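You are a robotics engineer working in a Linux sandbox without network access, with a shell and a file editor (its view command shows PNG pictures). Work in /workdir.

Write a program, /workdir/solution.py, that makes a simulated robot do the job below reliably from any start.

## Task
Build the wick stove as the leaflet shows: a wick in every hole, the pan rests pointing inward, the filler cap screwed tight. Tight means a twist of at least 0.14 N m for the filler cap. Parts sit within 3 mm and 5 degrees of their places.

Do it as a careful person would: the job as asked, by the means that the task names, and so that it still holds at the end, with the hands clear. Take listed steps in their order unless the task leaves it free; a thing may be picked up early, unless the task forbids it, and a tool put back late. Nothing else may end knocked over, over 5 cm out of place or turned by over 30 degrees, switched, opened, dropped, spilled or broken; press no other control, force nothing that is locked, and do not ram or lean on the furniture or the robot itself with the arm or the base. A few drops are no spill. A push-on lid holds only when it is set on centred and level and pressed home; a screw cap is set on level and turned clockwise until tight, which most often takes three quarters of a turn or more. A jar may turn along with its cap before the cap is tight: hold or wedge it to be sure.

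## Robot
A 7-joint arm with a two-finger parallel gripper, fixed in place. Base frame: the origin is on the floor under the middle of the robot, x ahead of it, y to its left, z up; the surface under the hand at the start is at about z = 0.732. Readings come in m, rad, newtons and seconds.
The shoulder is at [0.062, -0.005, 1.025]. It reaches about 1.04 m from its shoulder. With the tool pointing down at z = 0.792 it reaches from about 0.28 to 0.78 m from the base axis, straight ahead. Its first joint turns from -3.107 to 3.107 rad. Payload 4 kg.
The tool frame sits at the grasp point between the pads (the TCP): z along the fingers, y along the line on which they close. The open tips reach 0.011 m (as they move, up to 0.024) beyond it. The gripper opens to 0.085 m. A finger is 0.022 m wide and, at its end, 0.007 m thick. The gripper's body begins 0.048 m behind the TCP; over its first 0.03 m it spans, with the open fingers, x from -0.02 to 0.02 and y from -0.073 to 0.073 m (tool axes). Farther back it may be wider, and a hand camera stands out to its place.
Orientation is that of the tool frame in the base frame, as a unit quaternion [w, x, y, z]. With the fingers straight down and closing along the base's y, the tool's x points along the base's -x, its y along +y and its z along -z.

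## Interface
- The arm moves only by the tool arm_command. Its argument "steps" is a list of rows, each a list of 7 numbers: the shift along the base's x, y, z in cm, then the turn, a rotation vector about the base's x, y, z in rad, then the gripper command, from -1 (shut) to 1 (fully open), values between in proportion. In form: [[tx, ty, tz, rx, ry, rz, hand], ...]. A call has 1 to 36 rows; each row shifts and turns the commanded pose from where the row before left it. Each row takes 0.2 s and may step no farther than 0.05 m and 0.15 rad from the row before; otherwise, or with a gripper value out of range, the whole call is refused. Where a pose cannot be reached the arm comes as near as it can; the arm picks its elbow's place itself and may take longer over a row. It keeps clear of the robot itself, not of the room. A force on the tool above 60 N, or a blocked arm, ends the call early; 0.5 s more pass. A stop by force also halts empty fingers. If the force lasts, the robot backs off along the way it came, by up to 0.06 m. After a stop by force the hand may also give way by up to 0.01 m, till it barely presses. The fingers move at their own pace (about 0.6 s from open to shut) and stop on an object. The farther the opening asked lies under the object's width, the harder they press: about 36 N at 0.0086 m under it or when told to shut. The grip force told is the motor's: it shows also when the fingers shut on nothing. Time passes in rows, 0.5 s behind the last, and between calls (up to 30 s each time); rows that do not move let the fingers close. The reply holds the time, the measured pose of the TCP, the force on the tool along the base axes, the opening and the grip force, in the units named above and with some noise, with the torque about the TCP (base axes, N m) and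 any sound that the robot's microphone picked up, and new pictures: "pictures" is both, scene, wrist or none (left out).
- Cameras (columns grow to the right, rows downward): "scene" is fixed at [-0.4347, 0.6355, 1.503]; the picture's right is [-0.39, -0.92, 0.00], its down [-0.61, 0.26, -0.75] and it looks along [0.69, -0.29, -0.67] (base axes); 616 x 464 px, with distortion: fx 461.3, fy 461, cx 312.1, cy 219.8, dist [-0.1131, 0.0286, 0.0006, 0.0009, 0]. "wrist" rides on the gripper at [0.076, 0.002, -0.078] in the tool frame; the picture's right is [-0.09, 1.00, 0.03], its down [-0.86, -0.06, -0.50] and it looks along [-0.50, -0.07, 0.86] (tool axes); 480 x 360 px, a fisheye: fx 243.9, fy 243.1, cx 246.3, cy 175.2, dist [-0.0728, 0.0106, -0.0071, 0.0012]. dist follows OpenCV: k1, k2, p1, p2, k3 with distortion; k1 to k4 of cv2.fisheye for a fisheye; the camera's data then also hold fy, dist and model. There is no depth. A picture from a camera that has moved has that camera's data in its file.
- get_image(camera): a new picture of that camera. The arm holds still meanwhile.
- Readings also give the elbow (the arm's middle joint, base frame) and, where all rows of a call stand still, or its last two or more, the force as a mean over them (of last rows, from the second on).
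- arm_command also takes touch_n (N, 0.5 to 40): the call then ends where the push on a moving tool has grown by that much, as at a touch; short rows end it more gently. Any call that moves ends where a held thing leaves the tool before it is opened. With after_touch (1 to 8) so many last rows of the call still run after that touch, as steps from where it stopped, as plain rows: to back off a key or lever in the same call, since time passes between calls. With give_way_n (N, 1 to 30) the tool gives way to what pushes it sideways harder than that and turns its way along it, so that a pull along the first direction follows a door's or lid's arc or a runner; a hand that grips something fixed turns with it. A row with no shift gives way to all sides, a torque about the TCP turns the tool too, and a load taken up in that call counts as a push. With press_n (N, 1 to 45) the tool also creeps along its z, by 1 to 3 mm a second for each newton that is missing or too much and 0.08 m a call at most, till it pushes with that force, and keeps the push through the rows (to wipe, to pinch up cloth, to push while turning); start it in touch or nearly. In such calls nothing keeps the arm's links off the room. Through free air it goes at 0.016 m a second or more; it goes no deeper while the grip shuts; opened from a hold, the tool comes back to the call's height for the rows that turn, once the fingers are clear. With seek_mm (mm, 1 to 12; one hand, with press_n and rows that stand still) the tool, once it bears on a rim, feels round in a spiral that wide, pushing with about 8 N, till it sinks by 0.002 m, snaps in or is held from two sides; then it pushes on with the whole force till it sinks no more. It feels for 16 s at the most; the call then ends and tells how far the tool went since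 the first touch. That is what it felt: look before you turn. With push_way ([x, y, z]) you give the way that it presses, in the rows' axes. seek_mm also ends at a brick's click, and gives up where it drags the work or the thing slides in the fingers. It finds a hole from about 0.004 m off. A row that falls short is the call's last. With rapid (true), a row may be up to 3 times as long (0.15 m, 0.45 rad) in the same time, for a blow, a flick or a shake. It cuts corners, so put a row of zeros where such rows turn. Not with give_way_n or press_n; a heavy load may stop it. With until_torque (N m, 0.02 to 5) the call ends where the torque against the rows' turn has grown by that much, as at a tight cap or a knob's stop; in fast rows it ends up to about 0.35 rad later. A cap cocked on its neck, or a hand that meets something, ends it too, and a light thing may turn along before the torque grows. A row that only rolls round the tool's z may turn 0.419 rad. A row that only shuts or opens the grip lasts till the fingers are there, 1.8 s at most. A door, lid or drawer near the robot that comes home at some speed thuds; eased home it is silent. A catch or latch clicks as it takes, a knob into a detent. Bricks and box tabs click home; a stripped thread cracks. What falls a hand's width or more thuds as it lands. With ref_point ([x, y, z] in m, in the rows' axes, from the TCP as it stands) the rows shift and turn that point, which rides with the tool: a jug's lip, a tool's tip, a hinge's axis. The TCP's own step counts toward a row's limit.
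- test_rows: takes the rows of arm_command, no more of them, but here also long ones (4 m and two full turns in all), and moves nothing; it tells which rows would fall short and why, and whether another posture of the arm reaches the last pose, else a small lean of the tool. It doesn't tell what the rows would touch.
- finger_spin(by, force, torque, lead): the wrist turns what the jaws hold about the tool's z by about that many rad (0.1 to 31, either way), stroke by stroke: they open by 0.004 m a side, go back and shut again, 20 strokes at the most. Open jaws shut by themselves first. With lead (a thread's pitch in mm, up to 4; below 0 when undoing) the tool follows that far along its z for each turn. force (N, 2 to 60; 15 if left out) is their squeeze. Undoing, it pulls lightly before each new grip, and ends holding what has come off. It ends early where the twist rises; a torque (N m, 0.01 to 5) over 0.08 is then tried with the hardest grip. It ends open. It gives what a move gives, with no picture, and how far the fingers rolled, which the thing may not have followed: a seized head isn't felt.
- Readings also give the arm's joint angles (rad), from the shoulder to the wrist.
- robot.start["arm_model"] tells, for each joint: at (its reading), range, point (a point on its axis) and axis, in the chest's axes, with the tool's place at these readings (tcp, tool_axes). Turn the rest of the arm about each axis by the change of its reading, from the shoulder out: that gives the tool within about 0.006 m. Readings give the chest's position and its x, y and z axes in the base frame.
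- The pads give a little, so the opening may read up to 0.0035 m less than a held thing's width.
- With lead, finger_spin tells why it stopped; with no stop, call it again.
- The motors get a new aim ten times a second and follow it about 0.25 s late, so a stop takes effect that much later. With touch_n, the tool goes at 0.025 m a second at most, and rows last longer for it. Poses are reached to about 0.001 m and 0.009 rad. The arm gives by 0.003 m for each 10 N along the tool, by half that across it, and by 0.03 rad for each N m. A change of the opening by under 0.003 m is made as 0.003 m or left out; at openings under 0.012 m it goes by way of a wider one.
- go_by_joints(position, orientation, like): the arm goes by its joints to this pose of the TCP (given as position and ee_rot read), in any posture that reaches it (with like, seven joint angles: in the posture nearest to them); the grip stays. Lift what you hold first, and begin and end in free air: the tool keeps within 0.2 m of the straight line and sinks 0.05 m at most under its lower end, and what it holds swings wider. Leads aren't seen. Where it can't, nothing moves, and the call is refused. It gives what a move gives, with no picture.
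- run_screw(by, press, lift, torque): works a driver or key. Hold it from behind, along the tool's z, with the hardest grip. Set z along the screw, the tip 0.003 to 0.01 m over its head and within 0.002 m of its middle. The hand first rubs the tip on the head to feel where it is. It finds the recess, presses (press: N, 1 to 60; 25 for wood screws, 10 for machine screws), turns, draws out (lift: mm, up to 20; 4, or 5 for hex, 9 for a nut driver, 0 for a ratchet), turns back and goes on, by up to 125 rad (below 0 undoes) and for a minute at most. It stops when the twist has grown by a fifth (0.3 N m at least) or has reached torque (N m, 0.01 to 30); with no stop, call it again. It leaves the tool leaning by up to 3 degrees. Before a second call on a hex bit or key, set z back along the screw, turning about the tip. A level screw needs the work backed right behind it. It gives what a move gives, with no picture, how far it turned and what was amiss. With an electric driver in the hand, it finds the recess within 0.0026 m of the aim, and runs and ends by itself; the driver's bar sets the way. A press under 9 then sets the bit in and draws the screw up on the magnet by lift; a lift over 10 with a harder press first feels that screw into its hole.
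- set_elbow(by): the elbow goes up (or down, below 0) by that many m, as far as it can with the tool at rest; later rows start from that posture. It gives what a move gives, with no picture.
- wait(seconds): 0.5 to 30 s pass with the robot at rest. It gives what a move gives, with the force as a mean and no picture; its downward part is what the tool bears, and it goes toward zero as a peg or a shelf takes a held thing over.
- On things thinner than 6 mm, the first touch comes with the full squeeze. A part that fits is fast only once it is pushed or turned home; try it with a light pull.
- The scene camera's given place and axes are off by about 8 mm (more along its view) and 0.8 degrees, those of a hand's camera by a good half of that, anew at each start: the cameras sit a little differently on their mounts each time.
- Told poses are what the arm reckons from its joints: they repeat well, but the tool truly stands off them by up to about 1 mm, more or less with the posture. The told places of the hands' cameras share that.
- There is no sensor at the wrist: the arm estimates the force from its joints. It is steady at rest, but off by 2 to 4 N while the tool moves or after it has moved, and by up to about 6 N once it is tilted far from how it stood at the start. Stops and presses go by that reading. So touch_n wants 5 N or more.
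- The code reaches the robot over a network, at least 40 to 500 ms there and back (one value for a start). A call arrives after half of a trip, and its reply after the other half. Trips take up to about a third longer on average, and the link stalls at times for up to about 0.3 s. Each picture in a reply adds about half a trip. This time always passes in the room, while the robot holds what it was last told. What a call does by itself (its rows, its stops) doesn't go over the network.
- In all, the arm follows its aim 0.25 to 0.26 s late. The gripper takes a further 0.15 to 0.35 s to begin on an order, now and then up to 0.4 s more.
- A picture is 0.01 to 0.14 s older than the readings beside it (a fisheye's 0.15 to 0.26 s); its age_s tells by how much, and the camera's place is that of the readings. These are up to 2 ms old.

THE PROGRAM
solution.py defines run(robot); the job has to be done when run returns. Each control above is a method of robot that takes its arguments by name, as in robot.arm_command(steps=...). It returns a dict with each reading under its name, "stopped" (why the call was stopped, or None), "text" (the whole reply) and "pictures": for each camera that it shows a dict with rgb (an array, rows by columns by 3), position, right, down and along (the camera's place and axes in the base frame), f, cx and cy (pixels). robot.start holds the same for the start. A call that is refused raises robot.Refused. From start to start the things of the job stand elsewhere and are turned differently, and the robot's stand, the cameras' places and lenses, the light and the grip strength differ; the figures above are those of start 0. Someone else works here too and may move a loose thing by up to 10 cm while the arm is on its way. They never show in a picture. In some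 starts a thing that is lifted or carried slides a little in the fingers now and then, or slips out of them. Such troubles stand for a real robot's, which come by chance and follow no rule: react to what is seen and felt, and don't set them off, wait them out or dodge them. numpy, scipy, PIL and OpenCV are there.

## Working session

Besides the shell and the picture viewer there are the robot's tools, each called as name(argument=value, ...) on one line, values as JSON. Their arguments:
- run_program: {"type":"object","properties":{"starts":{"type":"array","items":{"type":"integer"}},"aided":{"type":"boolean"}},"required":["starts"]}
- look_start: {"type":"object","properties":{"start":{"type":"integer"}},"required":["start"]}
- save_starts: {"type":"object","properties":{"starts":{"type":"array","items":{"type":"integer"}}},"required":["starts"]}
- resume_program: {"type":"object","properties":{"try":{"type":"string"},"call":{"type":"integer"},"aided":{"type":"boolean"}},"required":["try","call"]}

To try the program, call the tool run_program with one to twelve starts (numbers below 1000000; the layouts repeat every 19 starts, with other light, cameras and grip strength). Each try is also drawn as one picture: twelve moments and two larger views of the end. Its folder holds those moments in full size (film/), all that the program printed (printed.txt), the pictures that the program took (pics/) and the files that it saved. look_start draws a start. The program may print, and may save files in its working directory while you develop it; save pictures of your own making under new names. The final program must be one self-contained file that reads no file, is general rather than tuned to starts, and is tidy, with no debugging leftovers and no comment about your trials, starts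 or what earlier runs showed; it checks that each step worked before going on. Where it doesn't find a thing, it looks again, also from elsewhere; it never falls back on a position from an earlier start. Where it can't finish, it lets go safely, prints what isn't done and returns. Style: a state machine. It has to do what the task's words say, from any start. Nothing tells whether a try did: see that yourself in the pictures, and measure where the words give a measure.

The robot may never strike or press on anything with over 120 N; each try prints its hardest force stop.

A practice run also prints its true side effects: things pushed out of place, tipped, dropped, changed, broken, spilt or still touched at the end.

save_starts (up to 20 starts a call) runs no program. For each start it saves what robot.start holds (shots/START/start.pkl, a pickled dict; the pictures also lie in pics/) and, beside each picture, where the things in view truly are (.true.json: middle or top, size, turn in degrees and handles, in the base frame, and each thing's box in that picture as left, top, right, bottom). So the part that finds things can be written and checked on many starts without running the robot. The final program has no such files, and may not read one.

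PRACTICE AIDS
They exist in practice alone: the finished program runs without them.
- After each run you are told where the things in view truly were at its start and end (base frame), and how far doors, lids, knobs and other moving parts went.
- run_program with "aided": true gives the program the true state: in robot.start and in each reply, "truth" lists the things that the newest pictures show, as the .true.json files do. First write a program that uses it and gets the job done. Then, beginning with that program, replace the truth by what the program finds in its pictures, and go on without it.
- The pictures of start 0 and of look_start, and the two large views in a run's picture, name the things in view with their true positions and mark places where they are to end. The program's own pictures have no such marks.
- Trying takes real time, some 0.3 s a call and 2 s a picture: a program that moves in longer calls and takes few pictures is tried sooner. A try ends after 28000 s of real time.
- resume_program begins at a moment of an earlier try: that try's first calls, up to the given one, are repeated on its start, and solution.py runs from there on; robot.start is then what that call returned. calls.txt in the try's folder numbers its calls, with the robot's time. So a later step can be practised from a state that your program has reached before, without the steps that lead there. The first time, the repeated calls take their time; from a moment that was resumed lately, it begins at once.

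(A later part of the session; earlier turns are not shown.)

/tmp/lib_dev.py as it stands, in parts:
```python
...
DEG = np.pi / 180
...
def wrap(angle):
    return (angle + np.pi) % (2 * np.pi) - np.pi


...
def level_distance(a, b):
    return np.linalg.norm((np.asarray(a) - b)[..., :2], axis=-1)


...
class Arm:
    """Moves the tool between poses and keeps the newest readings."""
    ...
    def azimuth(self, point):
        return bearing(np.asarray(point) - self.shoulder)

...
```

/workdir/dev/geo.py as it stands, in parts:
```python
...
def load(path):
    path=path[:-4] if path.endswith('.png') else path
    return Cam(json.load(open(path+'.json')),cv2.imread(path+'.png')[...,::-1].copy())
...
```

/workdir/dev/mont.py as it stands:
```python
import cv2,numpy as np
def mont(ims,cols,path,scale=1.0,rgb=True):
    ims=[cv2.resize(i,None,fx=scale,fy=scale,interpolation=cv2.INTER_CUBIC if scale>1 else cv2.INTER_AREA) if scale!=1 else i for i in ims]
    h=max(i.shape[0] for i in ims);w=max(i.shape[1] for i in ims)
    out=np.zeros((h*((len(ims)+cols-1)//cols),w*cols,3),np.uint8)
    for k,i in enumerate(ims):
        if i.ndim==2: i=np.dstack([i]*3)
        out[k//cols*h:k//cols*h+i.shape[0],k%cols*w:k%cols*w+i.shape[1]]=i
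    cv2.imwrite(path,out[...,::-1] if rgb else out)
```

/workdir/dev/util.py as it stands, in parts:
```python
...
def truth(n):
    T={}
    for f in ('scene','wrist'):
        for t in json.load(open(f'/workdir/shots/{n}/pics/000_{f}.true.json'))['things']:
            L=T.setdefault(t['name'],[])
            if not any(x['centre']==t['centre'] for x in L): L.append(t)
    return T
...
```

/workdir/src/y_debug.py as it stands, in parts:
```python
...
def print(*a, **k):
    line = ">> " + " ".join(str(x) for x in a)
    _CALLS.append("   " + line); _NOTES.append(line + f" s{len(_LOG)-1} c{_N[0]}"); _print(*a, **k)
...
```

```bash
cd /workdir; cat src/g_job.py src/y_debug.py; cat build.sh dev/ed.py
```

```text
# ---------------------------------------------------------------- the bench

class Bench:
    """What is known of the things on the bench."""

    def __init__(self, tank):
        self.tank = Thing(TANK, tank)
        self.loose = []      # parts that wait, and what stands about
        self.fitted = []     # (kind, pose in the tank's frame)
        self.homes = []      # the parts as they stood when they were taken

    @property
    def level(self):
        return self.tank.pose.p[2]

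    def stove(self):
        return [self.tank] + [Thing(kind, self.tank.pose @ pose) for kind, pose in self.fitted]

    def things(self, without=None):
        return self.stove() + [thing for thing in self.loose if thing is not without]

    def is_free(self, thing, without=None):
        """Whether thing can be where it seems to be, with the things that are known."""
        for other in self.things(without):
            same = other.kind is thing.kind
            apart = min(2 * thing.kind.radius, 0.03) if same else 0.7 * max(thing.kind.radius, other.kind.radius)
            if other.kind is not RACK and level_distance(thing.pose.p, other.pose.p) < apart:
                return False
        return True


# ---------------------------------------------------------------- the job

class State(Enum):
    CALIBRATE = auto()
    SURVEY = auto()
    CHOOSE = auto()
    LOCATE = auto()
    PICK = auto()
    CARRY = auto()
    SEAT = auto()
    TIGHTEN = auto()
    RELEASE = auto()
    INSPECT = auto()
    RECOVER = auto()
    FINISH = auto()
    DONE = auto()


class Job:
    """The state machine: each state is a method that returns the next state."""

    def __init__(self, robot):
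        self.robot, self.arm = robot, Arm(robot)
        self.bench = None
        self.steps = leaflet()
        self.part = None     # the thing to be fitted next
        self.held = None     # its pose in the tool frame, while it is held
        self.troubles = 0    # since the last part was fitted
        self.tight = False

    def run(self):
        state = State.CALIBRATE
        while state is not State.DONE:
            try:
                state = getattr(self, state.name.lower())()
            except (Trouble, self.robot.Refused) as trouble:
                print(f"{self.step.name}, {state.name.lower()}: {trouble}")
                self.troubles += 1
                state = State.RECOVER if self.troubles < 12 else State.DONE
        if self.steps:
            print("Not done: " + ", ".join(step.name for step in self.steps))

    @property
    def step(self):
        return self.steps[0]

    @property
    def hold(self):
        return self.grip.hold

    @property
    def seat_pose(self):
        return self.bench.tank.pose @ self.step.seat

    # ------------------------------------------------------------ moving and looking

    def go(self, goal):
        """Takes the tool to goal, as low as the things on the way allow."""
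        arm = self.arm
        points = hand_points(round(arm.gap, 3))[::2]
        arm.pivot = np.zeros(3)
        if self.held:
            points = np.vstack([points, self.held.apply(body_points(self.step.kind))])
            arm.pivot = self.held.p
        things = self.bench.things() if self.bench else []
        far = level_distance(goal.p, arm.pose.p) > 0.12
        floor = (self.bench.level if self.bench else BENCH_GUESS) + (0.12 if far else 0.02)
        for height in min(goal.p[2], arm.pose.p[2]) + np.arange(0, 0.4, 0.02):
            route = arm.route(goal, height)
            swept = (pose.apply(points) for pose in route[1][::-2])
            if all(p[:, 2].min() > floor and clearances(p, things).min(initial=1) > 0.02 for p in swept):
                break
        arm.follow(route)

    def look(self, target, distance, yaw, pitch=0.0):
        """A picture of target from about so far beyond the TCP."""
        self.go(self.arm.view(target, np.array([0.015, 0, distance]), self.arm.allowed(target, yaw), pitch))
        return self.arm.shoot()

    def stance_cost(self, tool, gap, rise, things):
        """How awkward it is to stand at tool and to rise from there; infinite where the hand cannot."""
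        arm = self.arm
        stretch = max(arm.stretch(tool), arm.stretch(tool.shifted(UP * rise)))
        twist = abs(arm.twist(tool))
        points = tool.apply(hand_points(gap))
        if stretch > REACH or twist > 162 * DEG or points[:, 2].min() < self.bench.level + 0.002:
            return np.inf
        gaps = clearances(points, things)
        if gaps.min() < 0.001:
            return np.inf
        tight = np.clip(1 - gaps / 0.025, 0, None) ** 2
        return 2 * tight.max() + 0.3 * tight.sum() + max(stretch - REACH + 0.015, 0) * 60 + 0.1 * twist

    def best_stance(self, pose, grip, gap, rise, things):
        """The cost and the tool's pose of the best way to stand at a part with this grip."""
        tools = [pose @ spin @ grip for spin in turns(self.step.kind)]
        return min(((self.stance_cost(tool, gap, rise, things), tool) for tool in tools), key=lambda pair: pair[0])

    def plan(self, part, step):
        """The grip that suits both the part's place and its seat: its cost, the grip, and the tool's pose."""
        things, best = self.bench.things(without=part), (np.inf, None, None)
        seat, rise = self.bench.tank.pose @ step.seat, max(part.kind.rack - part.kind.foot + 0.008, 0.03)
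        for grip in grips(part.kind):
            cost = grip.cost
            if cost < best[0]:
                cost += self.best_stance(seat, grip.pose, grip.hold.width + 0.005, step.hover, things)[0]
            if cost < best[0]:
                picking, tool = self.best_stance(part.pose, grip.pose, grip.hold.opening, rise, things)
                cost += picking
            if cost < best[0]:
                best = (cost, grip, tool)
        return best

    def measure_tank(self, shots, others=()):
        """Brings the tank's pose up to date. Tells whether the pictures show it near where it was."""
        tank = self.bench.tank
        match = Match(TANK, tank.pose, shots, self.bench.things()[1:] + list(others))
        if match.weight < 20:
            return False
        pose, score = match.best(freedom(0.0015, yaw=0.015))
        note("tank", pose, score, match.weight)
        if score > 0.4:
            tank.pose = pose
        return score > 0.4

    def find_tank(self):
        """Looks for the tank from above, near where it was."""
        tank = self.bench.tank
        for side in (90, -90, 180):
            shot = self.look(tank.pose.p + UP * 0.05, 0.26 + 0.14 * bool(self.held), self.arm.azimuth(tank.pose.p) + side * DEG)
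            if self.measure_tank([shot]):
                return
            (_, centre), = rim_guesses(shot, BODY[0], tank.pose.p + UP * 0.0485, 0.13, 1)
            was, tank.pose = tank.pose, face_neck([shot], upright(at_height(centre, self.bench.level)), 2 * DEG)
            if self.measure_tank([shot]):
                return
            tank.pose = was
        raise Trouble("the tank is not to be seen")

    # ------------------------------------------------------------ getting to know the bench

    def calibrate(self):
        """Finds the tank, and by its holes the bench's height and the error of the camera's mount."""
        arm = self.arm
        scene = Shot(self.robot.get_image(camera="scene")["pictures"]["scene"])
        spot = spot_tank(scene, np.array([0.35, 0.35, BENCH_GUESS + BODY[1]]), 0.5)
        if spot is None:
            raise Trouble("the tank is not to be seen")
        azimuth, tank, mount, shots, sightings, miss = arm.azimuth(spot), None, np.zeros(6), [], [], 1.0
        for side, aim, pitch, roll in [(-30, (0.03, 0, 0.22), 0, 0), (-60, (0.01, 0, 0.13), 0, 0),
                                       (-110, (0.04, 0, 0.14), -25, 0), (-150, (0.03, 0.06, 0.13), 0, 0),
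                                       (-195, (0.03, 0, 0.15), 20, 0), (-240, (0.03, -0.06, 0.13), 0, 0),
                                       (-280, (0.03, 0, 0.15), 0, -22), (-320, (0.06, 0, 0.13), 0, 0)]:
            self.go(arm.view(spot + UP * 0.02, np.array(aim), azimuth + side * DEG, pitch * DEG, roll * DEG))
            shot = arm.shoot().correct(mount)
            shots.append(shot)
            if tank is None:
                spot = spot_tank(shot, spot, 0.13)
                tank = spot is not None and match_holes(shot, upright(spot - UP * BODY[1]), 0.02)
            here = tank and match_holes(shot, tank, 0.015)
            if not here:
                raise Trouble("the tank's holes are not to be seen")
            seen = hole_sightings(shot, here)
            if seen:
                sightings.append((shot, seen))
            if len(sightings) > 1:
                mount, tank, miss = fit_mount(sightings, tank, mount)
        if len(sightings) < 5 or miss > 0.4:
            raise Trouble("the views of the tank do not agree")
        tank = face_neck([shot.correct(mount) for shot in shots], tank, 45 * DEG)
        grey = np.median(np.vstack([shot.colours(tank.apply(circle(0.055, SEAT[1], 36)))[0] for shot in shots]), 0)
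        arm.mount, arm.white, self.bench = mount, grey / grey.mean(), Bench(tank)
        note("cal", tank, miss)
        return State.SURVEY

    def survey(self):
        """Goes over the whole bench and lists what stands on it."""
        arm, bench = self.arm, self.bench
        arm.grip(FULL_GAP)
        middle, shots = arm.azimuth(bench.tank.pose.p), []
        for azimuth in middle + np.arange(-52, 54, 15) * DEG:
            place = at_height(arm.shoulder + 0.58 * heading(azimuth), bench.level + 0.30)
            self.go(arm.within_reach(Pose(place, pointing_down(azimuth + np.pi / 2, -8 * DEG)), place))
            shots.append(arm.shoot())
        bench.loose = []
        for kind in (SHIELD, WIDE, NARROW, REST, SPREADER, BOTTLE, CAP, WICK):
            wanted = 4 if kind is BOTTLE else sum(step.kind is kind for step in self.steps)
            for rating, thing in find(kind, shots, bench.tank.pose.p, 0.55, wanted + 3) if wanted else []:
                if wanted and rating > (0.25 if kind is WICK else 0.33) and bench.is_free(thing):
                    note("survey " + kind.name, thing.pose, rating, kind=kind)
                    bench.loose.append(thing)
                    wanted -= 1
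                    if kind.rack:
                        bench.loose.append(Thing(RACK, upright(at_height(thing.pose.p, bench.level))))
        return State.CHOOSE

    # ------------------------------------------------------------ one part

    def choose(self):
        """Picks out the part for the next step."""
        if not self.steps:
            return State.FINISH
        parts = [thing for thing in self.bench.loose if thing.kind is self.step.kind]
        if not parts:
            raise Trouble("no such part is to be seen")
        self.part = min(parts, key=lambda part: level_distance(part.pose.p, self.arm.shoulder))
        if self.step.kind is REST:
            costs = [[min(self.plan(part, step)[0], 99) for part in parts] for step in self.steps[:len(parts)]]
            self.part = parts[linear_sum_assignment(costs)[1][0]]
        return State.LOCATE

    def locate(self):
        """Looks at the part from close by, last from right above the grip."""
        arm, bench, part = self.arm, self.bench, self.part
        cost, self.grip, tool = self.plan(part, self.step)
        if tool is None:
            raise Trouble("the hand cannot get at the part")
        note("plan", tool, cost, self.grip.pitch / DEG, self.grip.hold.width)
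        spin = (part.pose.inverse() @ tool @ self.grip.pose.inverse()).yaw
        shots = []
        arm.opening = max(self.hold.opening, 0.05)
        if part.kind is REST:
            shots.append(self.look(part.pose.apply([0.01, 0, 0.10]), 0.13, yaw_of(tool.R) + 60 * DEG))
        self.go(arm.within_reach(tool.shifted(UP * 0.055), tool.p))
        shots.append(arm.shoot())
        others = bench.things(without=part)
        match = Match(part.kind, part.pose, shots, others, bench.level + part.kind.rack - 0.001)
        pose, score = match.best(freedom(0.002, 0.0005, 0.015, 0.03) if part.kind is REST else freedom(0.002), rounds=12)
        note("locate", pose, score, match.weight, tint_of(part.kind, pose, shots), kind=part.kind)
        if score < 0.33:
            raise Trouble("the part is not where it was")
        part.pose = pose
        self.stance = pose @ upright(np.zeros(3), spin) @ self.grip.pose
        return State.PICK

    def pick(self):
        arm, part = self.arm, self.part
        arm.opening = self.hold.opening
        above = self.stance.shifted(UP * (part.kind.height - self.hold.low + 0.006))
        arm.line(above)
        arm.settle(above, 0.001)
        if arm.line(self.stance, step=0.005, touch_n=8):
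            raise Trouble("the fingers met something on the way down")
        arm.settle(self.stance, 0.0007)
        arm.grip(0.0)
        self.held = self.grip.pose.inverse().shifted(-self.stance.local(arm.pose.p) * [1, 0, 1])
        self.check_grip()
        self.bench.loose.remove(part)
        self.bench.homes.append(part)
        arm.line(self.stance.shifted(UP * max(part.kind.rack - part.kind.foot + 0.008, 0.02)), step=0.008)
        self.track(arm.shoot())
        return State.CARRY

    @property
    def holding(self):
        return self.held is not None and max(0.6 * self.hold.width - 0.001, 0.001) < self.arm.gap < self.hold.width + 0.003

    def check_grip(self):
        if not self.holding:
            raise Trouble("the part is not in the fingers")

    def track(self, shot):
        """Checks the grip, and follows the part where the picture shows that it has slid down in the fingers."""
        self.check_grip()
        tool, kind = self.arm.pose, self.step.kind
        pose, fits = tool @ self.held, []
        for slide in np.arange(0, 0.025, 0.002):
            match = Match(kind, pose.shifted(-UP * slide), [shot], self.bench.things())
            fits.append(match.best(freedom(0.0005, 0.0007, 0.006), tool.p, rounds=4, count=64, caution=0.005))
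        slid, score = max(fits, key=lambda fit: fit[1])
        note("track", pose, max(fits[0][1], fits[1][1]), score, (pose.p - slid.p)[2] * 1000, self.arm.gap * 1000, kind=kind)
        if kind is not REST and score > max(fits[0][1], fits[1][1]) + 0.06:
            self.held = tool.inverse() @ pose.raised_to(slid.p[2])
            note("slid", slid, kind=kind)

    def carry(self):
        """Brings the part over its seat, and looks at both until they are in line."""
        arm, step = self.arm, self.step
        cost, tool = self.best_stance(self.seat_pose, self.held.inverse(), self.hold.width + 0.004, step.hover, self.bench.things())
        if cost == np.inf:
            raise Trouble("the hand cannot get at the seat")
        self.spin = upright(np.zeros(3), (self.seat_pose.inverse() @ tool @ self.held).yaw)
        self.go(self.over_seat(step.hover))
        for _ in range(4):
            shot = arm.shoot()
            self.track(shot)
            if step.final and not self.measure_tank([shot], [Thing(step.kind, arm.pose @ self.held)]):
                self.find_tank()
                self.go(self.over_seat(step.hover))
            elif arm.near(self.over_seat(step.hover), 0.003, 0.02):
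                return State.SEAT
            else:
                arm.line(self.over_seat(step.hover))
        raise Trouble("the part does not line up with its seat")

    def over_seat(self, height):
        """The tool's pose that holds the part so far above its seat."""
        return (self.seat_pose @ self.spin @ self.held.inverse()).shifted(UP * height)

    def above_seat(self):
        return (self.arm.pose @ self.held).p[2] - self.seat_pose.p[2]

    def has_entered(self):
        """Whether the part has got past the rim of its seat; one that seems not to may only have slid."""
        rim = max(0.55 * self.step.entry, self.step.entry - 0.006, 0.003)
        note("touch", self.arm.pose, self.above_seat() * 1000)
        self.check_grip()
        if self.above_seat() > rim and self.step.kind is not REST:
            self.track(self.arm.shoot())
        return self.above_seat() <= rim

    def seat(self):
        """Lowers the part until it touches, and feels for the way in where it stands on a rim."""
        arm, step = self.arm, self.step
        stopped = arm.line(self.over_seat(step.entry + 0.004), step=0.005, touch_n=6)
        for offset in [np.zeros(3), *circle(0.0009, 0, 5), *circle(0.002, 0, 8)]:
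            start = self.over_seat(self.above_seat() + 0.003 * bool(stopped)).shifted(offset)
            arm.line(start)
            arm.settle(start)
            stopped = arm.line(self.over_seat(-0.006).shifted(offset), step=0.002, touch_n=6)
            if self.has_entered():
                break
        else:
            arm.rest(4, press_n=10, seek_mm=5, push_way=[0, 0, -1])
            note("seek", arm.pose, self.above_seat() * 1000)
            if not self.has_entered():
                raise Trouble("the part does not go in")
        if step.kind is not CAP:
            arm.rest(5, press_n=12, push_way=[0, 0, -1])
            note("press", arm.pose, self.above_seat() * 1000)
        return State.RELEASE

    def release(self):
        arm = self.arm
        if self.step.kind is not CAP:
            arm.line(arm.pose.shifted(UP * 0.002))
        arm.grip(self.hold.release)
        self.held, arm.pivot = None, np.zeros(3)
        arm.line(arm.pose.shifted(UP * (self.step.kind.height - self.hold.low + 0.005)), step=0.008)
        return State.INSPECT

    def inspect(self):
        """Looks from two sides whether the part sits in its place."""
        arm, bench, step = self.arm, self.bench, self.step
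        bench.fitted.append((step.kind, step.seat))
        arm.opening = max(arm.opening, 0.06)
        target, yaw = self.seat_pose.apply(UP * step.kind.height), yaw_of(arm.pose.R)
        try:
            shots = [self.look(target, 0.10, yaw + side * DEG) for side in (0, 80)]
            self.measure_tank(shots)
        finally:
            bench.fitted.pop()
        match = Match(step.kind, self.seat_pose, shots, bench.stove())
        pose, score = match.best(freedom(0.001, 0.002, 0.015, 0.03 * (step.kind is REST)), rounds=12)
        off = Thing(step.kind, pose).middle - Thing(step.kind, self.seat_pose).middle
        note("inspect", pose, score, tint_of(step.kind, pose, shots), *(off * 1000), pose.tilt / DEG, kind=step.kind)
        if score < 0.3 or tint_of(step.kind, pose, shots) < 0.09 or np.linalg.norm(off) > 0.0045:
            raise Trouble("the part does not sit in its place")
        if step.kind is CAP and not self.tight:
            return State.TIGHTEN
        bench.fitted.append((step.kind, step.seat))
        self.steps.pop(0)
        self.troubles = 0
        return State.CHOOSE

    def sector(self, place):
        """Where the hand has most room to turn above place: the yaw to begin at, and how far it may go clockwise."""
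        yaws = self.arm.azimuth(place) - np.arange(30, 335, 5) * DEG
        points, things = hand_points(0.045), self.bench.things()[1:]
        gaps = np.array([clearances(Pose(place, pointing_down(yaw)).apply(points), things).min() for yaw in yaws])
        options = [(min(gaps[i:i + n + 1].min(), 0.025) * n ** 0.5 - 0.002 * abs(wrap(yaws[i] - yaw_of(self.arm.pose.R))), i, n)
                   for n in (3, 6, 9, 12, 16, 20, 24) for i in range(len(yaws) - n)]
        _, i, n = max(options)
        return yaws[i], n * 5 * DEG

    def tighten(self):
        """Screws the cap down in strokes, within the sector where the hand has room."""
        arm = self.arm
        place = (self.seat_pose @ grips(CAP)[0].pose).p
        yaw, stroke = self.sector(place - UP * 0.009)
        note("stroke", arm.pose, stroke / DEG)
        arm.opening = self.hold.opening
        self.go(Pose(place + UP * 0.025, pointing_down(yaw)))
        arm.line(Pose(place, pointing_down(yaw)), step=0.008, touch_n=8)
        turned = 0.0
        while turned < 30:
            arm.settle(Pose(place - UP * min(turned * THREAD, 0.008), pointing_down(yaw)), 0.0007)
            reply = arm.take(self.robot.finger_spin(by=stroke, force=20, torque=0.22, lead=THREAD * 2000 * np.pi))
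            turned += abs(reply["fingers rolled"])
            arm.opening = arm.gap
            if reply["stopped"]:
                break
            back = (yaw - yaw_of(arm.pose.R)) % (2 * np.pi)
            arm.send([[0, 0, 0, 0, 0, back / 6]] * 6)
        note("tight", arm.pose, turned, (arm.pose.p[2] - place[2]) * 1000)
        arm.line(arm.pose.shifted(UP * 0.02), step=0.008)
        self.tight, self.step.seat = True, self.step.seat.raised_to(0.0535)
        return State.INSPECT

    def recover(self):
        arm = self.arm
        if self.bench is None:
            return State.CALIBRATE
        arm.shoot()
        if self.holding:
            arm.line(arm.pose.shifted(UP * max(self.step.hover - self.above_seat(), 0.01)), step=0.008)
            if self.troubles < 4:
                return State.CARRY
        if self.held:
            arm.grip(max(self.hold.release, arm.gap + 0.008))
        self.held = None
        arm.line(arm.within_reach(arm.pose.shifted(UP * 0.05)))
        if self.troubles >= 2:
            self.steps.pop(0)
            self.troubles = 0
        return State.SURVEY if self.steps else State.FINISH

    def finish(self):
        self.go(self.arm.within_reach(self.arm.pose.raised_to(self.bench.level + 0.33)))
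        return State.DONE


def run(robot):
    Job(robot).run()


# ---- development hooks
import pickle as _pk, sys as _sys, traceback as _tb, time as _tm
_LOG, _CALLS, _NOTES, _JOB, _TRUTH, _N = [], [], [], [None], [[]], [0]
_shoot, _run, _take, _init = Arm.shoot, run, Arm.take, Job.__init__
_NAMES = {'tank': 'stove tank', 'wick': 'stove wick', 'wide sleeve': 'wide flame sleeve', 'narrow sleeve': 'narrow flame sleeve'}
def _stack(n):
    f = _sys._getframe(2); names = []
    while f and len(names) < n and f.f_code.co_name != 'run':
        names.append(f.f_code.co_name); f = f.f_back
    return "/".join(names)
def _pp(p): return None if p is None else (p.p.copy(), p.R.copy())
def _init2(self, robot):
    _JOB[0] = self; _init(self, robot)
def _shoot2(self):
    s = _shoot(self); j = _JOB[0]
    r = dict(self.reply); r["tag"] = _stack(4); r["mount"] = self.mount.copy(); r["white"] = self.white.copy()
    pic = dict(r["pictures"]["wrist"]); pic["rgb"] = cv2.imencode(".png", pic["rgb"])[1]; r["pictures"] = {"wrist": pic}
    r["step"] = j.steps[0].name if j.steps else ""; r["held"] = _pp(j.held); r["call"] = _N[0]
    r["things"] = [(t.kind.name, _pp(t.pose)) for t in j.bench.things()] if j.bench else []
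    _TRUTH[0] = r.get("truth") or []
    _LOG.append(r)
    _CALLS.append(f"   shot {len(_LOG)-1} {r['tag']}")
    return s
def _take2(self, r):
    extra = [l for l in r['text'].split('\n') if l.split(':')[0] not in ('time_s','position','ee_rot','ft_force','mean force','torque','finger_gap','grip_force','joint angles','elbow','chest position','chest axes',"joints allow a turn about the tool's z of")]
    _CALLS.append(f"{_N[0]} t{r['time_s']} {_stack(5)} {r['position']} F{r.get('mean force', r['ft_force'])} T{r['torque']} gap {r['finger_gap']} j7 {r['joint angles'][6]} {' '.join(extra)[:260]}")
    _N[0] += 1
    return _take(self, r)
def note(tag, pose, *vals, kind=None):
    j = _JOB[0]; err = ""
    kind = kind or (TANK if tag in ("tank", "cal") else None)
    T = _TRUTH[0]
    if isinstance(T, dict): T = T.get("things") or sum([v.get("things", []) if isinstance(v, dict) else v for v in T.values()], [])
    if kind:
        c = pose.apply([0.0215 if kind is REST else 0, 0, kind.height / 2])
        T = [t for t in T if t["name"] == _NAMES.get(kind.name, kind.name) and "centre" in t]
        if T:
            t = min(T, key=lambda t: np.linalg.norm(c - t["centre"]))
            err = " err " + " ".join(f"{x:.1f}" for x in (c - t["centre"]) * 1000) + f" tilt {pose.tilt/DEG:.1f}/{t['tilt']}"
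            if kind in (TANK, REST): err += f" yaw {wrap(pose.yaw - (t['yaw'] + (-90 if kind is TANK else 180)) * DEG) / DEG:.1f}"
    line = f"{j.steps[0].name if j.steps else ''}: {tag} s{len(_LOG)-1} c{_N[0]} " + " ".join(f"{v:.2f}" for v in vals) + err
    _CALLS.append("   # " + line); _NOTES.append(line)
Arm.shoot, Arm.take, Job.__init__ = _shoot2, _take2, _init2
_print = print
def print(*a, **k):
    line = ">> " + " ".join(str(x) for x in a)
    _CALLS.append("   " + line); _NOTES.append(line + f" s{len(_LOG)-1} c{_N[0]}"); _print(*a, **k)
def run(robot):
    t0 = _tm.process_time()
    try:
        _run(robot)
    except Exception:
        print(_tb.format_exc()[-900:])
    finally:
        _NOTES.append(f"cpu {_tm.process_time() - t0:.0f}")
        _pk.dump((None, _LOG[:110]), open("log.pkl", "wb"))
        for i in range(110, len(_LOG), 110): _pk.dump((None, _LOG[i:i + 110]), open(f"log{i // 110}.pkl", "wb"))
        open("trace.txt", "w").write("\n".join(_CALLS) + "\n")
        open("notes.txt", "w").write("\n".join(_NOTES) + "\n")
#!/bin/bash
cd /workdir
python3 - <<'P'
import glob
parts=sorted(glob.glob('src/[a-g]_*.py'))
open('solution.py','w').write('\n\n'.join(open(f).read().strip('\n')+'\n' for f in parts)+open('src/y_debug.py').read())
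P
python3 -m pyflakes solution.py 2>/dev/null; python3 -c "import solution"
def sub(f,a,b):
    f='/workdir/src/'+f;s=open(f).read();assert s.count(a)==1,(f,s.count(a),a);open(f,'w').write(s.replace(a,b))
def between(f,a,b,new):
    f='/workdir/src/'+f;s=open(f).read();i=s.index(a);j=s.index(b,i) if b else len(s);open(f,'w').write(s[:i]+new+s[j:])
```

```bash
cd /workdir; cat dev/util.py dev/sl.py dev/t13.py dev/t23.py dev/t24.py; ls runs runs/012* | head -80; ls shots
```

```text
import sys,pickle,json,glob,time
sys.path.insert(0,'/workdir');sys.path.insert(0,'/workdir/dev')
import numpy as np, cv2
np.set_printoptions(precision=4,suppress=True,linewidth=160,legacy='1.25')
from mont import mont
import importlib.util
def lib(parts):
    src=''.join(open(f).read() for p in parts for f in sorted(glob.glob(f'/workdir/src/{p}_*.py')))
    open('/tmp/lib_dev.py','w').write(src)
    g={'__name__':'lib'};exec(compile(src,'/tmp/lib_dev.py','exec'),g);return g
globals().update({k:v for k,v in lib('abcdefg').items() if not k.startswith('__')})
def loadrun(d):
    start,log=pickle.load(open(d+'/log.pkl','rb'))
    shots=[]
    for r in log:
        s=Shot(r['pictures']['wrist'],tool_pose(r),r['finger_gap']);s.tag=r['tag'];s.r=r
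        if 'mount' in r: s.correct(r['mount'])
        shots.append(s)
    return start,shots
def truth(n):
    T={}
    for f in ('scene','wrist'):
        for t in json.load(open(f'/workdir/shots/{n}/pics/000_{f}.true.json'))['things']:
            L=T.setdefault(t['name'],[])
            if not any(x['centre']==t['centre'] for x in L): L.append(t)
    return T
def img(s): return np.clip(s.rgb,0,255).astype(np.uint8)
def draw(im,s,kind,pose,others=(),col=(255,0,255),k=1,off=(0,0)):
    P,_=kind.outline(pose,s.camera.p,others)
    for u,v in (s.project(pose.apply(P))-off+0.5)*k-0.5: cv2.circle(im,(int(round(u*16)),int(round(v*16))),12 if k>1 else 6,col,-1,cv2.LINE_AA,4)
    return im
def crop(s,things,centre,w=60,k=4,others=(),h=None):
    h=h or w
    u,v=s.project(centre).round().astype(int);M=np.array([[k,0,-(u-w-0.5)*k-0.5],[0,k,-(v-h-0.5)*k-0.5]],float)
    im=cv2.warpAffine(img(s),M,(2*w*k,2*h*k),flags=cv2.INTER_CUBIC)
    for (kind,pose),col in zip(things,[(255,0,255),(0,255,255),(0,255,0)]*9): draw(im,s,kind,pose,others,col,k,(u-w,v-h))
    return im
def survey(d):
    start,shots=loadrun(d);mount,p,yaw=pickle.load(open(d+'/cal.pkl','rb'))
    for s in shots: s.correct(mount)
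    tank=upright(p,yaw)
    white=np.median(np.concatenate([s.colours(tank.apply(circle(0.055,0.062,36)))[0] for s in shots[:8]]),0);white/=white.mean()
    for s in shots: s.rgb/=white
    return shots,upright(p,yaw),truth(int(d.split('start')[1])%19)
def true_pose(t,kind,z0=None):
    c=np.array(t['centre'])
    if kind.name=='pan rest':
        R=turn(UP*(t['yaw']+180)*DEG)@turn([0,t['tilt']*DEG,0]);return Pose(c-R@[0.0215,0,0.0715],R)
    return upright(at_height(c,t['foot_top_z'][0]),(t['yaw']-90)*DEG if kind.name=='tank' else 0)
NAMES={'stove tank':TANK,'stove wick':WICK,'wide flame sleeve':WIDE,'narrow flame sleeve':NARROW,'wind shield':SHIELD,'flame spreader':SPREADER,'pan rest':REST,'filler cap':CAP}
def loadlog(d):
    log=sum((pickle.load(open(f,'rb'))[1] for f in sorted(glob.glob(d+'/log*.pkl'))),[]);out=[]
    for r in log:
        pic=dict(r['pictures']['wrist']);pic['rgb']=cv2.imdecode(pic['rgb'],1)
        s=Shot(pic,tool_pose(r),r['finger_gap'],r['white']).correct(r['mount']);s.r=r;s.tag=r['tag'];s.step=r['step']
        s.held=Pose(*r['held']) if r['held'] else None
        s.things=[Thing(KINDS[n],Pose(*p)) for n,p in r['things']]
        s.kind=next((k for k in KINDS.values() if s.step.startswith(k.name)),None)
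        out.append(s)
    return out
KINDS={k.name:k for k in (TANK,CAP,WICK,WIDE,NARROW,SHIELD,SPREADER,REST,BOTTLE,RACK)}
TN={v:k for k,v in NAMES.items()}
def held_truth(s):
    T=[t for t in s.r.get('truth',[]) if t['name']==TN[s.kind]]
    if not T: return None
    return min(T,key=lambda t:np.linalg.norm(t['centre']-s.tool.apply([0,0,0.03])))
import sys,re
for d in sys.argv[1:]:
    print('==',d[5:],end=' ');n={};out=[]
    for l in open(d+'/notes.txt'):
        m=re.search(r': track s\d+.* err (\S+) (\S+) (\S+) tilt (\S+)/(\S+)',l)
        if ': touch' in l: n[l.split(':')[0]]=n.get(l.split(':')[0],0)+1
        if m:
            e=[float(x) for x in m.groups()]
            if max(map(abs,e[:3]))>2.5 or abs(e[3]-e[4])>2.8: out.append(l.strip())
        elif l.startswith('>>') or 'seek' in l or 'slid' in l or 'fallen' in l or 'stage' in l: out.append(l.strip()[:300])
        elif 'tight' in l: print('cap',l.split()[-2],end=' ')
        elif l.startswith('cpu'): print(l.strip(),end=' ')
    print({k:v for k,v in n.items() if v>1})
    for l in out[:24]: print('  ',l)
from util import *
class FR: pass
for n in range(19)[int(sys.argv[1])::2]:
    r=FR();r.start=pickle.load(open(f'shots/{n}/start.pkl','rb'));T=truth(n)
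    j=Job(r);j.bench=Bench(true_pose(T['stove tank'][0],TANK));t0=time.time()
    for nm,k in NAMES.items():
        if k not in (TANK,CAP): j.bench.loose+=[Thing(k,true_pose(t,k)) for t in T.get(nm,[])]
    out=f"{n:2d}"
    while j.steps:
        st=j.step
        if st.kind is not CAP:
            j.choose();c,g,tool=j.plan(j.part,st);j.bench.loose.remove(j.part)
            if st.name not in [f'wick {i}' for i in range(2,8)] or c>3.5: out+=f" |{st.name[:3]} {c:.1f}"+(f" {g.pitch/DEG:.0f}{'E' if g.hold.cost else ''}" if g else "")
        j.bench.fitted.append((st.kind,st.seat));j.steps.pop(0)
    print(out,round(time.time()-t0))
from util import *
for d in sys.argv[1:]:
    L=loadlog(d);sh=[s for s in L if s.tag.startswith('survey')];sh=[s for s in sh if s.r['call']<sh[0].r['call']+2*int(__import__('os').environ.get('N',8))-1]
    T=truth(int(d.split('start')[1])%19);tank=sh[-1].things[0].pose;o=d[-2:];t0=time.time()
    for k,n in ((WICK,8),(CAP,1),(SPREADER,1),(NARROW,1),(WIDE,1),(SHIELD,1),(REST,3),(BOTTLE,3)):
        F=[(r,t) for r,t in find(k,sh,tank.p,0.6,n) if level_distance(t.pose.p,tank.p)>0.1]
        if TN.get(k) in T:
            ok=[min(level_distance(t.pose.apply([0.0215*(k is REST),0,k.height/2]),np.array(u['centre'])) for u in T[TN[k]])<0.004 for r,t in F]
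            g=[r for (r,t),x in zip(F,ok) if x];b=[r for (r,t),x in zip(F,ok) if not x]
            o+=f" {k.name[:3]} {min(g,default=0):.2f}/{max(b,default=0):.2f}"+("" if len(g)==n else f" ONLY{len(g)}")
        else: o+=f" {k.name[:3]} "+",".join(f"{r:.2f}" for r,t in F[:n+2])
    print(o,round(time.time()-t0),flush=True)
from util import *
ims=[]
for d in sys.argv[2:]:
    L=loadlog(d);sh=[s for s in L if s.tag.startswith('survey')][-8:]
    tank=sh[-1].things[0].pose;t0=time.time()
    T=[t for s in sh for t in s.r['truth'] if t['name']=='pan rest' and t['tilt']>15]
    if not T: print(d,'none');continue
    t=T[0];c=np.array(t['centre'])
    F=find(REST,sh,tank.p,0.45,1,True)
    print(d[-2:],(c-tank.p).round(3),t['tilt'],[(round(r,2),round(np.linalg.norm(x.pose.apply([0.0215,0,0.0715])-c)*1000,1)) for r,x in F[:4]],round(time.time()-t0),flush=True)
    s=nearest_shots(sh,c,1)
    if s: ims.append(crop(s[0],[(REST,F[0][1].pose)],c,w=80,k=2))
mont(ims,4,sys.argv[1])
runs:
002_start0
003_start0
004_start0
005_start0
006_start0
007_start0
008_start15
008_start2
008_start4
008_start7
009_start0
009_start1
009_start11
009_start12
009_start16
009_start3
009_start5
009_start9
010_start0
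010_start3
011_start0
011_start1
011_start11
011_start15
011_start16
011_start2
011_start4
011_start5
011_start7
011_start9
012_start22
012_start23
012_start27
012_start29
012_start31
012_start32
012_start33
012_start36
012_start37
012_start38
012_start40
012_start44

runs/012_start22:
calls.txt
film
film.png
log.pkl
log1.pkl
notes.txt
pics
printed.txt
solution.py
trace.txt

runs/012_start23:
calls.txt
film
film.png
log.pkl
log1.pkl
notes.txt
pics
printed.txt
solution.py
trace.txt

runs/012_start27:
calls.txt
film
film.png
log.pkl
notes.txt
pics
printed.txt
solution.py
trace.txt

runs/012_start29:
0
1
10
11
12
13
14
15
16
17
18
2
3
4
5
6
7
8
9
```

View /workdir/start0/pics/000_scene.png

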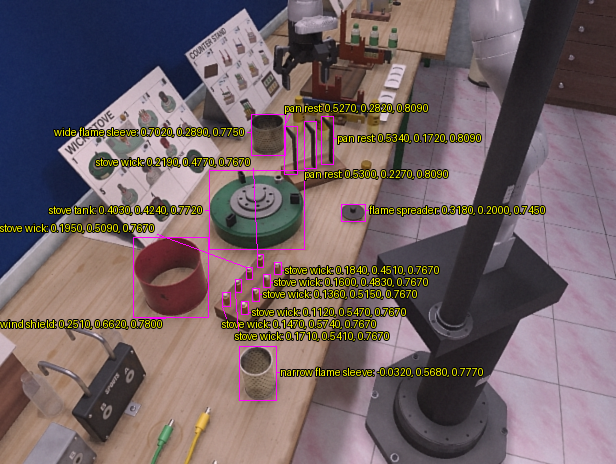

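```bash
cd /workdir; cat > dev/t30.py <<'E'
from util import *
class FR: pass
for n in range(19):
    r=FR();r.start=pickle.load(open(f'shots/{n}/start.pkl','rb'));T=truth(n);a=Arm(r)
    t=np.array(T['stove tank'][0]['centre']);az=a.azimuth(t)
    o=f"{n:2d} tank az{az/DEG:4.0f} r{level_distance(t,a.shoulder):.2f} "
    for nm,L in T.items():
        if nm=='stove tank':continue
        c=np.array([x['centre'] for x in L]);rr=level_distance(c,a.shoulder);aa=wrap(a.azimuth(c)-az)/DEG
        if len(L)==1:o+=f"|{nm[:4]} {aa[0]:.0f} {rr[0]:.2f}"
        else:o+=f"|{nm[-4:]} {aa.min():.0f}..{aa.max():.0f} {rr.min():.2f}-{rr.max():.2f}"
    print(o)
E
OMP_NUM_THREADS=1 python3 dev/t30.py; python3 dev/sl.py runs/012_*; cat runs/012_start23/notes.txt | head -60
```

```text
 0 tank az  52 r0.55 |wick 20..33 0.47-0.59|wide -27 0.70|narr 48 0.58|wind 23 0.69|flam -13 0.33|rest -31..-20 0.50-0.55
 1 tank az  47 r0.61 |wick 31..43 0.55-0.63|wide -17 0.74|narr 33 0.73|wind 20 0.77|flam 19 0.42|rest -30..-20 0.54-0.58
 2 tank az  49 r0.68 |wick 23..35 0.59-0.69|wide 21 0.74|narr 14 0.81|wind -19 0.74|flam -1 0.46|rest -31..-21 0.55-0.60
 3 tank az  56 r0.65 |wick 17..29 0.51-0.62|wide -20 0.68|narr 14 0.82|wind 30 0.74|flam 16 0.71|rest -34..-22 0.55-0.56
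 4 tank az  54 r0.71 |wick 19..29 0.56-0.68|wide 34 0.75|narr 22 0.81|wind -18 0.69|flam 4 0.45|rest -28..-19 0.56-0.61
 5 tank az  60 r0.56 |wick 22..35 0.51-0.62|wide 18 0.65|narr 24 0.82|wind -21 0.63|flam -2 0.38|rest -32..-23 0.45-0.53
 6 tank az  60 r0.63 |wick 24..35 0.53-0.65|wide 13 0.81|narr 30 0.78|wind -30 0.48|flam 16 0.64|rest -32..-24 0.66-0.72
 7 tank az  55 r0.52 |wick 23..37 0.47-0.58|wide 20 0.72|narr 39 0.66|wind -32 0.41|flam 3 0.37|rest -32..-30 0.56-0.67
 8 tank az  48 r0.62 |wick 22..35 0.54-0.59|wide 18 0.71|narr 27 0.76|wind -23 0.77|flam -4 0.45|rest -33..-24 0.53-0.60
 9 tank az  53 r0.62 |wick 20..34 0.52-0.60|wide 18 0.72|narr 28 0.82|wind -28 0.44|flam 16 0.43|rest -26..-25 0.55-0.67
10 tank az  50 r0.51 |wick 31..47 0.42-0.51|wide -34 0.43|narr 33 0.64|wind 24 0.57|flam 18 0.36|rest -30..-29 0.54-0.65
11 tank az  46 r0.55 |wick 29..42 0.54-0.62|wide -25 0.61|narr 28 0.71|wind 19 0.66|flam 19 0.38|rest -32..-18 0.40-0.45
12 tank az  40 r0.50 |wick 20..34 0.47-0.57|wide 22 0.64|narr 41 0.44|wind -28 0.59|flam 17 0.38|rest -45..-38 0.46-0.55
13 tank az  56 r0.52 |wick 23..35 0.44-0.57|wide 13 0.72|narr 30 0.70|wind -28 0.39|flam 21 0.57|rest -35..-24 0.56-0.58
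14 tank az  62 r0.55 |wick 28..41 0.49-0.60|wide 24 0.63|narr 18 0.79|wind -28 0.38|flam 18 0.40|rest -35..-25 0.60-0.62
15 tank az  58 r0.56 |wick 23..37 0.44-0.54|wide -28 0.67|narr 34 0.73|wind -34 0.47|flam 39 0.64|rest 10..13 0.69-0.80
16 tank az  39 r0.56 |wick 28..42 0.43-0.55|wide -23 0.69|narr 33 0.65|wind 23 0.67|flam 12 0.41|rest -27..-23 0.43-0.54
17 tank az  51 r0.64 |wick 19..31 0.57-0.65|wide 12 0.79|narr 24 0.84|wind -24 0.77|flam 9 0.50|rest -32..-24 0.56-0.63
18 tank az  51 r0.56 |wick 18..31 0.46-0.58|wide 25 0.77|narr 14 0.69|wind -29 0.58|flam 17 0.35|rest -35..-21 0.36-0.42
== 012_start22 cap 18.29 cpu 65 {}
   flame spreader: track s75 c346 0.38 0.47 7.42 13.70 err 0.6 0.9 6.5 tilt 0.3/0
   flame spreader: slid s75 c346  err 0.2 0.2 -1.0 tilt 0.4/0
   >> pan rest 2, carry: the part does not line up with its seat s100 c447
   pan rest 2: track s102 c451 0.55 0.59 6.42 4.90 err -4.3 -1.7 6.3 tilt 0.2/4 yaw -0.3
   pan rest 2: track s104 c457 0.55 0.57 7.46 4.90 err -4.0 -2.3 6.0 tilt 0.3/4 yaw -0.3
   pan rest 2: track s106 c463 0.59 0.59 1.77 4.90 err -4.0 -1.5 6.3 tilt 0.3/4 yaw 0.1
   pan rest 2: track s108 c469 0.56 0.57 7.38 4.90 err -3.7 -1.7 6.2 tilt 0.3/4 yaw -0.2
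   >> pan rest 2, carry: the part does not line up with its seat s109 c474
   pan rest 2: track s111 c478 0.57 0.58 7.69 4.90 err -4.3 -1.3 6.3 tilt 0.3/3 yaw -0.6
   pan rest 2: track s113 c484 0.59 0.59 6.72 4.90 err -4.0 -2.3 5.9 tilt 0.1/4 yaw 0.2
   pan rest 2: track s115 c490 0.54 0.57 7.36 4.90 err -3.7 -1.9 6.2 tilt 0.3/4 yaw -0.2
   pan rest 2: track s117 c496 0.56 0.61 7.41 4.90 err -3.5 -1.8 6.8 tilt 0.2/4 yaw 0.2
   >> pan rest 2, carry: the part does not line up with its seat s118 c501
   pan rest 2: track s120 c505 0.49 0.56 11.59 4.90 err -6.1 -3.0 10.8 tilt 0.3/6 yaw 0.3
   pan rest 2: track s122 c511 0.49 0.58 11.76 4.90 err -6.6 -3.0 11.4 tilt 0.1/6 yaw -0.5
   pan rest 2: track s124 c517 0.50 0.59 10.52 4.90 err -6.6 -3.3 10.6 tilt 0.1/6 yaw -0.5
   pan rest 2: track s126 c523 0.43 0.55 13.98 4.90 err -7.2 -3.4 13.6 tilt 0.3/6 yaw -0.5
   >> pan rest 2, carry: the part does not line up with its seat s127 c528
   pan rest 3: track s139 c559 0.58 0.68 13.91 4.90 err 0.6 -0.2 14.7 tilt 1.9/3 yaw -0.5
   pan rest 3: track s140 c561 0.62 0.68 15.39 4.90 err -0.7 0.6 15.9 tilt 0.1/1 yaw 0.2
== 012_start23 cap 18.29 cpu 44 {'pan rest 1': 2, 'pan rest 3': 5}
   >> flame spreader, pick: the part is not in the fingers s73 c340
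== 012_start27 cap 18.27 cpu 42 {'pan rest 2': 13, 'pan rest 3': 5}
   pan rest 2: track s92 c433 0.30 0.41 19.70 4.80 err -0.5 -1.7 4.6 tilt 0.5/2 yaw 0.1
== 012_start29 cap 18.88 cpu 44 {'pan rest 1': 6, 'pan rest 2': 2}
== 012_start31 cpu 67 {'pan rest 2': 2, 'pan rest 3': 11}
   >> filler cap, choose: no such part is to be seen s15 c34
   >> filler cap, choose: no such part is to be seen s24 c53
   >> wind shield, pick: the fingers met something on the way down s89 c346
== 012_start32 cap 18.29 cpu 43 {}
== 012_start33 cap 18.27 cpu 52 {'pan rest 1': 4}
   >> wide sleeve, pick: the part is not in the fingers s63 c299
== 012_start36 cap 18.27 cpu 54 {'pan rest 1': 15, 'pan rest 2': 4, 'pan rest 3': 3}
   >> wick 8, choose: no such part is to be seen s57 c235
   >> wick 8, locate: the part is not where it was s67 c256
   wide sleeve: track s78 c285 0.59 0.59 -1.02 4.00 err 0.1 -0.8 -3.0 tilt 0.3/2
   wide sleeve: track s79 c287 0.54 0.54 -0.39 4.00 err -0.0 -1.4 -2.6 tilt 0.3/1
   pan rest 1: seek s100 c448 -0.51
== 012_start37 cap 18.27 cpu 44 {'pan rest 2': 15, 'pan rest 3': 4}
   >> filler cap, survey: the arm was stopped: stopped in row 4: the arm was blocked (arm near the robot's body); the commanded pose is now the measured one s14 c33
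   pan rest 2: seek s100 c492 0.30
== 012_start38 cap 18.56 cpu 44 {'pan rest 2': 2, 'pan rest 3': 3}
   wide sleeve: track s65 c351 0.43 0.55 6.09 3.20 err 0.3 -0.1 5.8 tilt 0.6/1
   wide sleeve: slid s65 c351  err 1.2 0.7 -0.3 tilt 0.6/1
== 012_start40 cap 18.29 cpu 40 {'pan rest 1': 4, 'pan rest 2': 15}
   pan rest 2: track s93 c439 0.33 0.52 22.00 4.70 err -2.0 -1.1 5.0 tilt 0.3/2 yaw 0.3
   pan rest 2: seek s93 c499 4.23
== 012_start44 cap 18.27 cpu 49 {'pan rest 3': 5}
   >> pan rest 2, locate: the hand cannot get at the part s88 c415
   >> pan rest 2, locate: the hand cannot get at the part s97 c435
filler cap: cal s7 c17 0.11 err -1.1 -0.5 0.4 tilt 0.0/0 yaw -0.3
filler cap: survey wind shield s15 c34 0.54 err -0.5 0.5 0.9 tilt 0.0/0
filler cap: survey wide sleeve s15 c34 0.58 err -0.4 -1.2 0.9 tilt 0.0/0
filler cap: survey narrow sleeve s15 c34 0.56 err -0.3 0.4 0.4 tilt 0.0/0
filler cap: survey pan rest s15 c34 0.67 err -0.3 1.3 0.1 tilt 1.5/2 yaw 0.9
filler cap: survey pan rest s15 c34 0.61 err -0.4 1.1 0.1 tilt 1.6/2 yaw 0.4
filler cap: survey pan rest s15 c34 0.61 err -0.4 -0.1 0.1 tilt 1.4/2 yaw 0.9
filler cap: survey flame spreader s15 c34 0.49 err -0.8 0.8 0.9 tilt 0.0/0
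filler cap: survey bottle s15 c34 0.52
filler cap: survey bottle s15 c34 0.49
filler cap: survey bottle s15 c34 0.47
filler cap: survey filler cap s15 c34 0.57
filler cap: survey wick s15 c34 0.45 err -0.7 -0.3 0.4 tilt 0.0/0
filler cap: survey wick s15 c34 0.41 err -0.1 -0.5 0.4 tilt 0.0/0
filler cap: survey wick s15 c34 0.41 err -0.0 -0.9 0.4 tilt 0.0/0
filler cap: survey wick s15 c34 0.41 err -0.6 0.3 0.4 tilt 0.0/0
filler cap: survey wick s15 c34 0.41 err -0.7 0.2 0.4 tilt 0.0/0
filler cap: survey wick s15 c34 0.40 err -0.0 -0.4 0.4 tilt 0.0/0
filler cap: survey wick s15 c34 0.40 err -0.3 -0.2 0.4 tilt 0.0/0
filler cap: survey wick s15 c34 0.40 err -0.1 0.3 0.4 tilt 0.0/0
filler cap: plan s15 c34 1.48 0.00 0.03
filler cap: locate s16 c36 0.67 28.30 0.71
filler cap: track s17 c43 0.73 0.73 0.40 29.50
filler cap: track s18 c45 0.65 0.65 1.54 29.50
filler cap: tank s18 c45 0.67 302.38 err -1.3 -0.5 0.4 tilt 0.0/0 yaw -0.2
filler cap: touch s18 c51 0.00
filler cap: tank s20 c57 0.66 675.53 err -1.3 -0.5 0.4 tilt 0.0/0 yaw -0.3
filler cap: inspect s20 c57 0.64 0.93 -0.19 -0.38 -0.72 0.61
filler cap: stroke s20 c57 120.00
filler cap: tight s20 c88 18.29 -7.39
filler cap: tank s22 c93 0.67 667.56 err -0.9 -0.1 0.4 tilt 0.0/0 yaw -0.3
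filler cap: inspect s22 c93 0.67 0.52 -0.27 -0.72 -0.48 0.33
wick 1: plan s22 c93 2.07 0.00 0.01
wick 1: locate s23 c95 0.52 35.28 0.92 err 0.0 -0.4 0.4 tilt 0.0/0
wick 1: track s24 c100 0.37 0.37 0.28 11.50 err -0.1 0.4 0.3 tilt 0.1/0
wick 1: track s25 c102 0.42 0.42 0.67 11.50 err -0.0 0.6 0.7 tilt 0.3/0
wick 1: tank s25 c102 0.70 343.34 err -0.7 -0.3 0.4 tilt 0.0/0 yaw -0.4
wick 1: touch s25 c108 -0.10
wick 1: press s25 c109 -0.20
wick 1: tank s27 c116 0.66 734.72 err -0.7 -0.2 0.4 tilt 0.0/0 yaw -0.4
wick 1: inspect s27 c116 0.37 0.65 -0.56 -0.61 -1.43 0.76 err -0.7 -0.8 -1.0 tilt 0.8/0
wick 2: plan s27 c116 2.41 0.00 0.01
wick 2: locate s28 c118 0.51 35.41 0.92 err -0.6 0.4 0.4 tilt 0.0/0
wick 2: track s29 c124 0.39 0.39 1.82 12.00 err -0.7 0.1 0.6 tilt 0.1/0
wick 2: track s30 c126 0.40 0.40 2.05 12.00 err -0.3 -0.1 0.9 tilt 0.2/1
wick 2: tank s30 c126 0.59 270.93 err -0.5 -0.7 0.4 tilt 0.0/0 yaw -0.4
wick 2: touch s30 c132 -0.10
wick 2: press s30 c133 -0.20
wick 2: tank s32 c140 0.65 697.61 err -0.7 -0.5 0.4 tilt 0.0/0 yaw -0.4
wick 2: inspect s32 c140 0.41 0.55 -0.25 0.83 -1.17 0.80 err -0.6 -0.4 -0.7 tilt 0.8/0
wick 3: plan s32 c140 2.80 -5.00 0.01
wick 3: locate s33 c142 0.47 35.01 0.77 err -0.1 0.1 0.4 tilt 0.0/0
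wick 3: track s34 c147 0.38 0.38 0.96 12.00 err -0.2 -0.9 0.7 tilt 0.3/0
wick 3: track s35 c149 0.48 0.48 1.78 12.00 err -0.7 0.5 0.2 tilt 0.5/1
wick 3: tank s35 c149 0.65 290.05 err -0.3 -0.4 0.4 tilt 0.0/0 yaw -0.4
wick 3: touch s35 c155 -0.20
wick 3: press s35 c156 -0.20
wick 3: tank s37 c163 0.64 684.37 err -0.7 0.0 0.4 tilt 0.0/0 yaw -0.3
wick 3: inspect s37 c163 0.42 0.49 0.05 1.07 0.55 0.20 err -0.7 0.6 1.0 tilt 0.2/0
wick 4: plan s37 c163 2.83 -10.00 0.01
```

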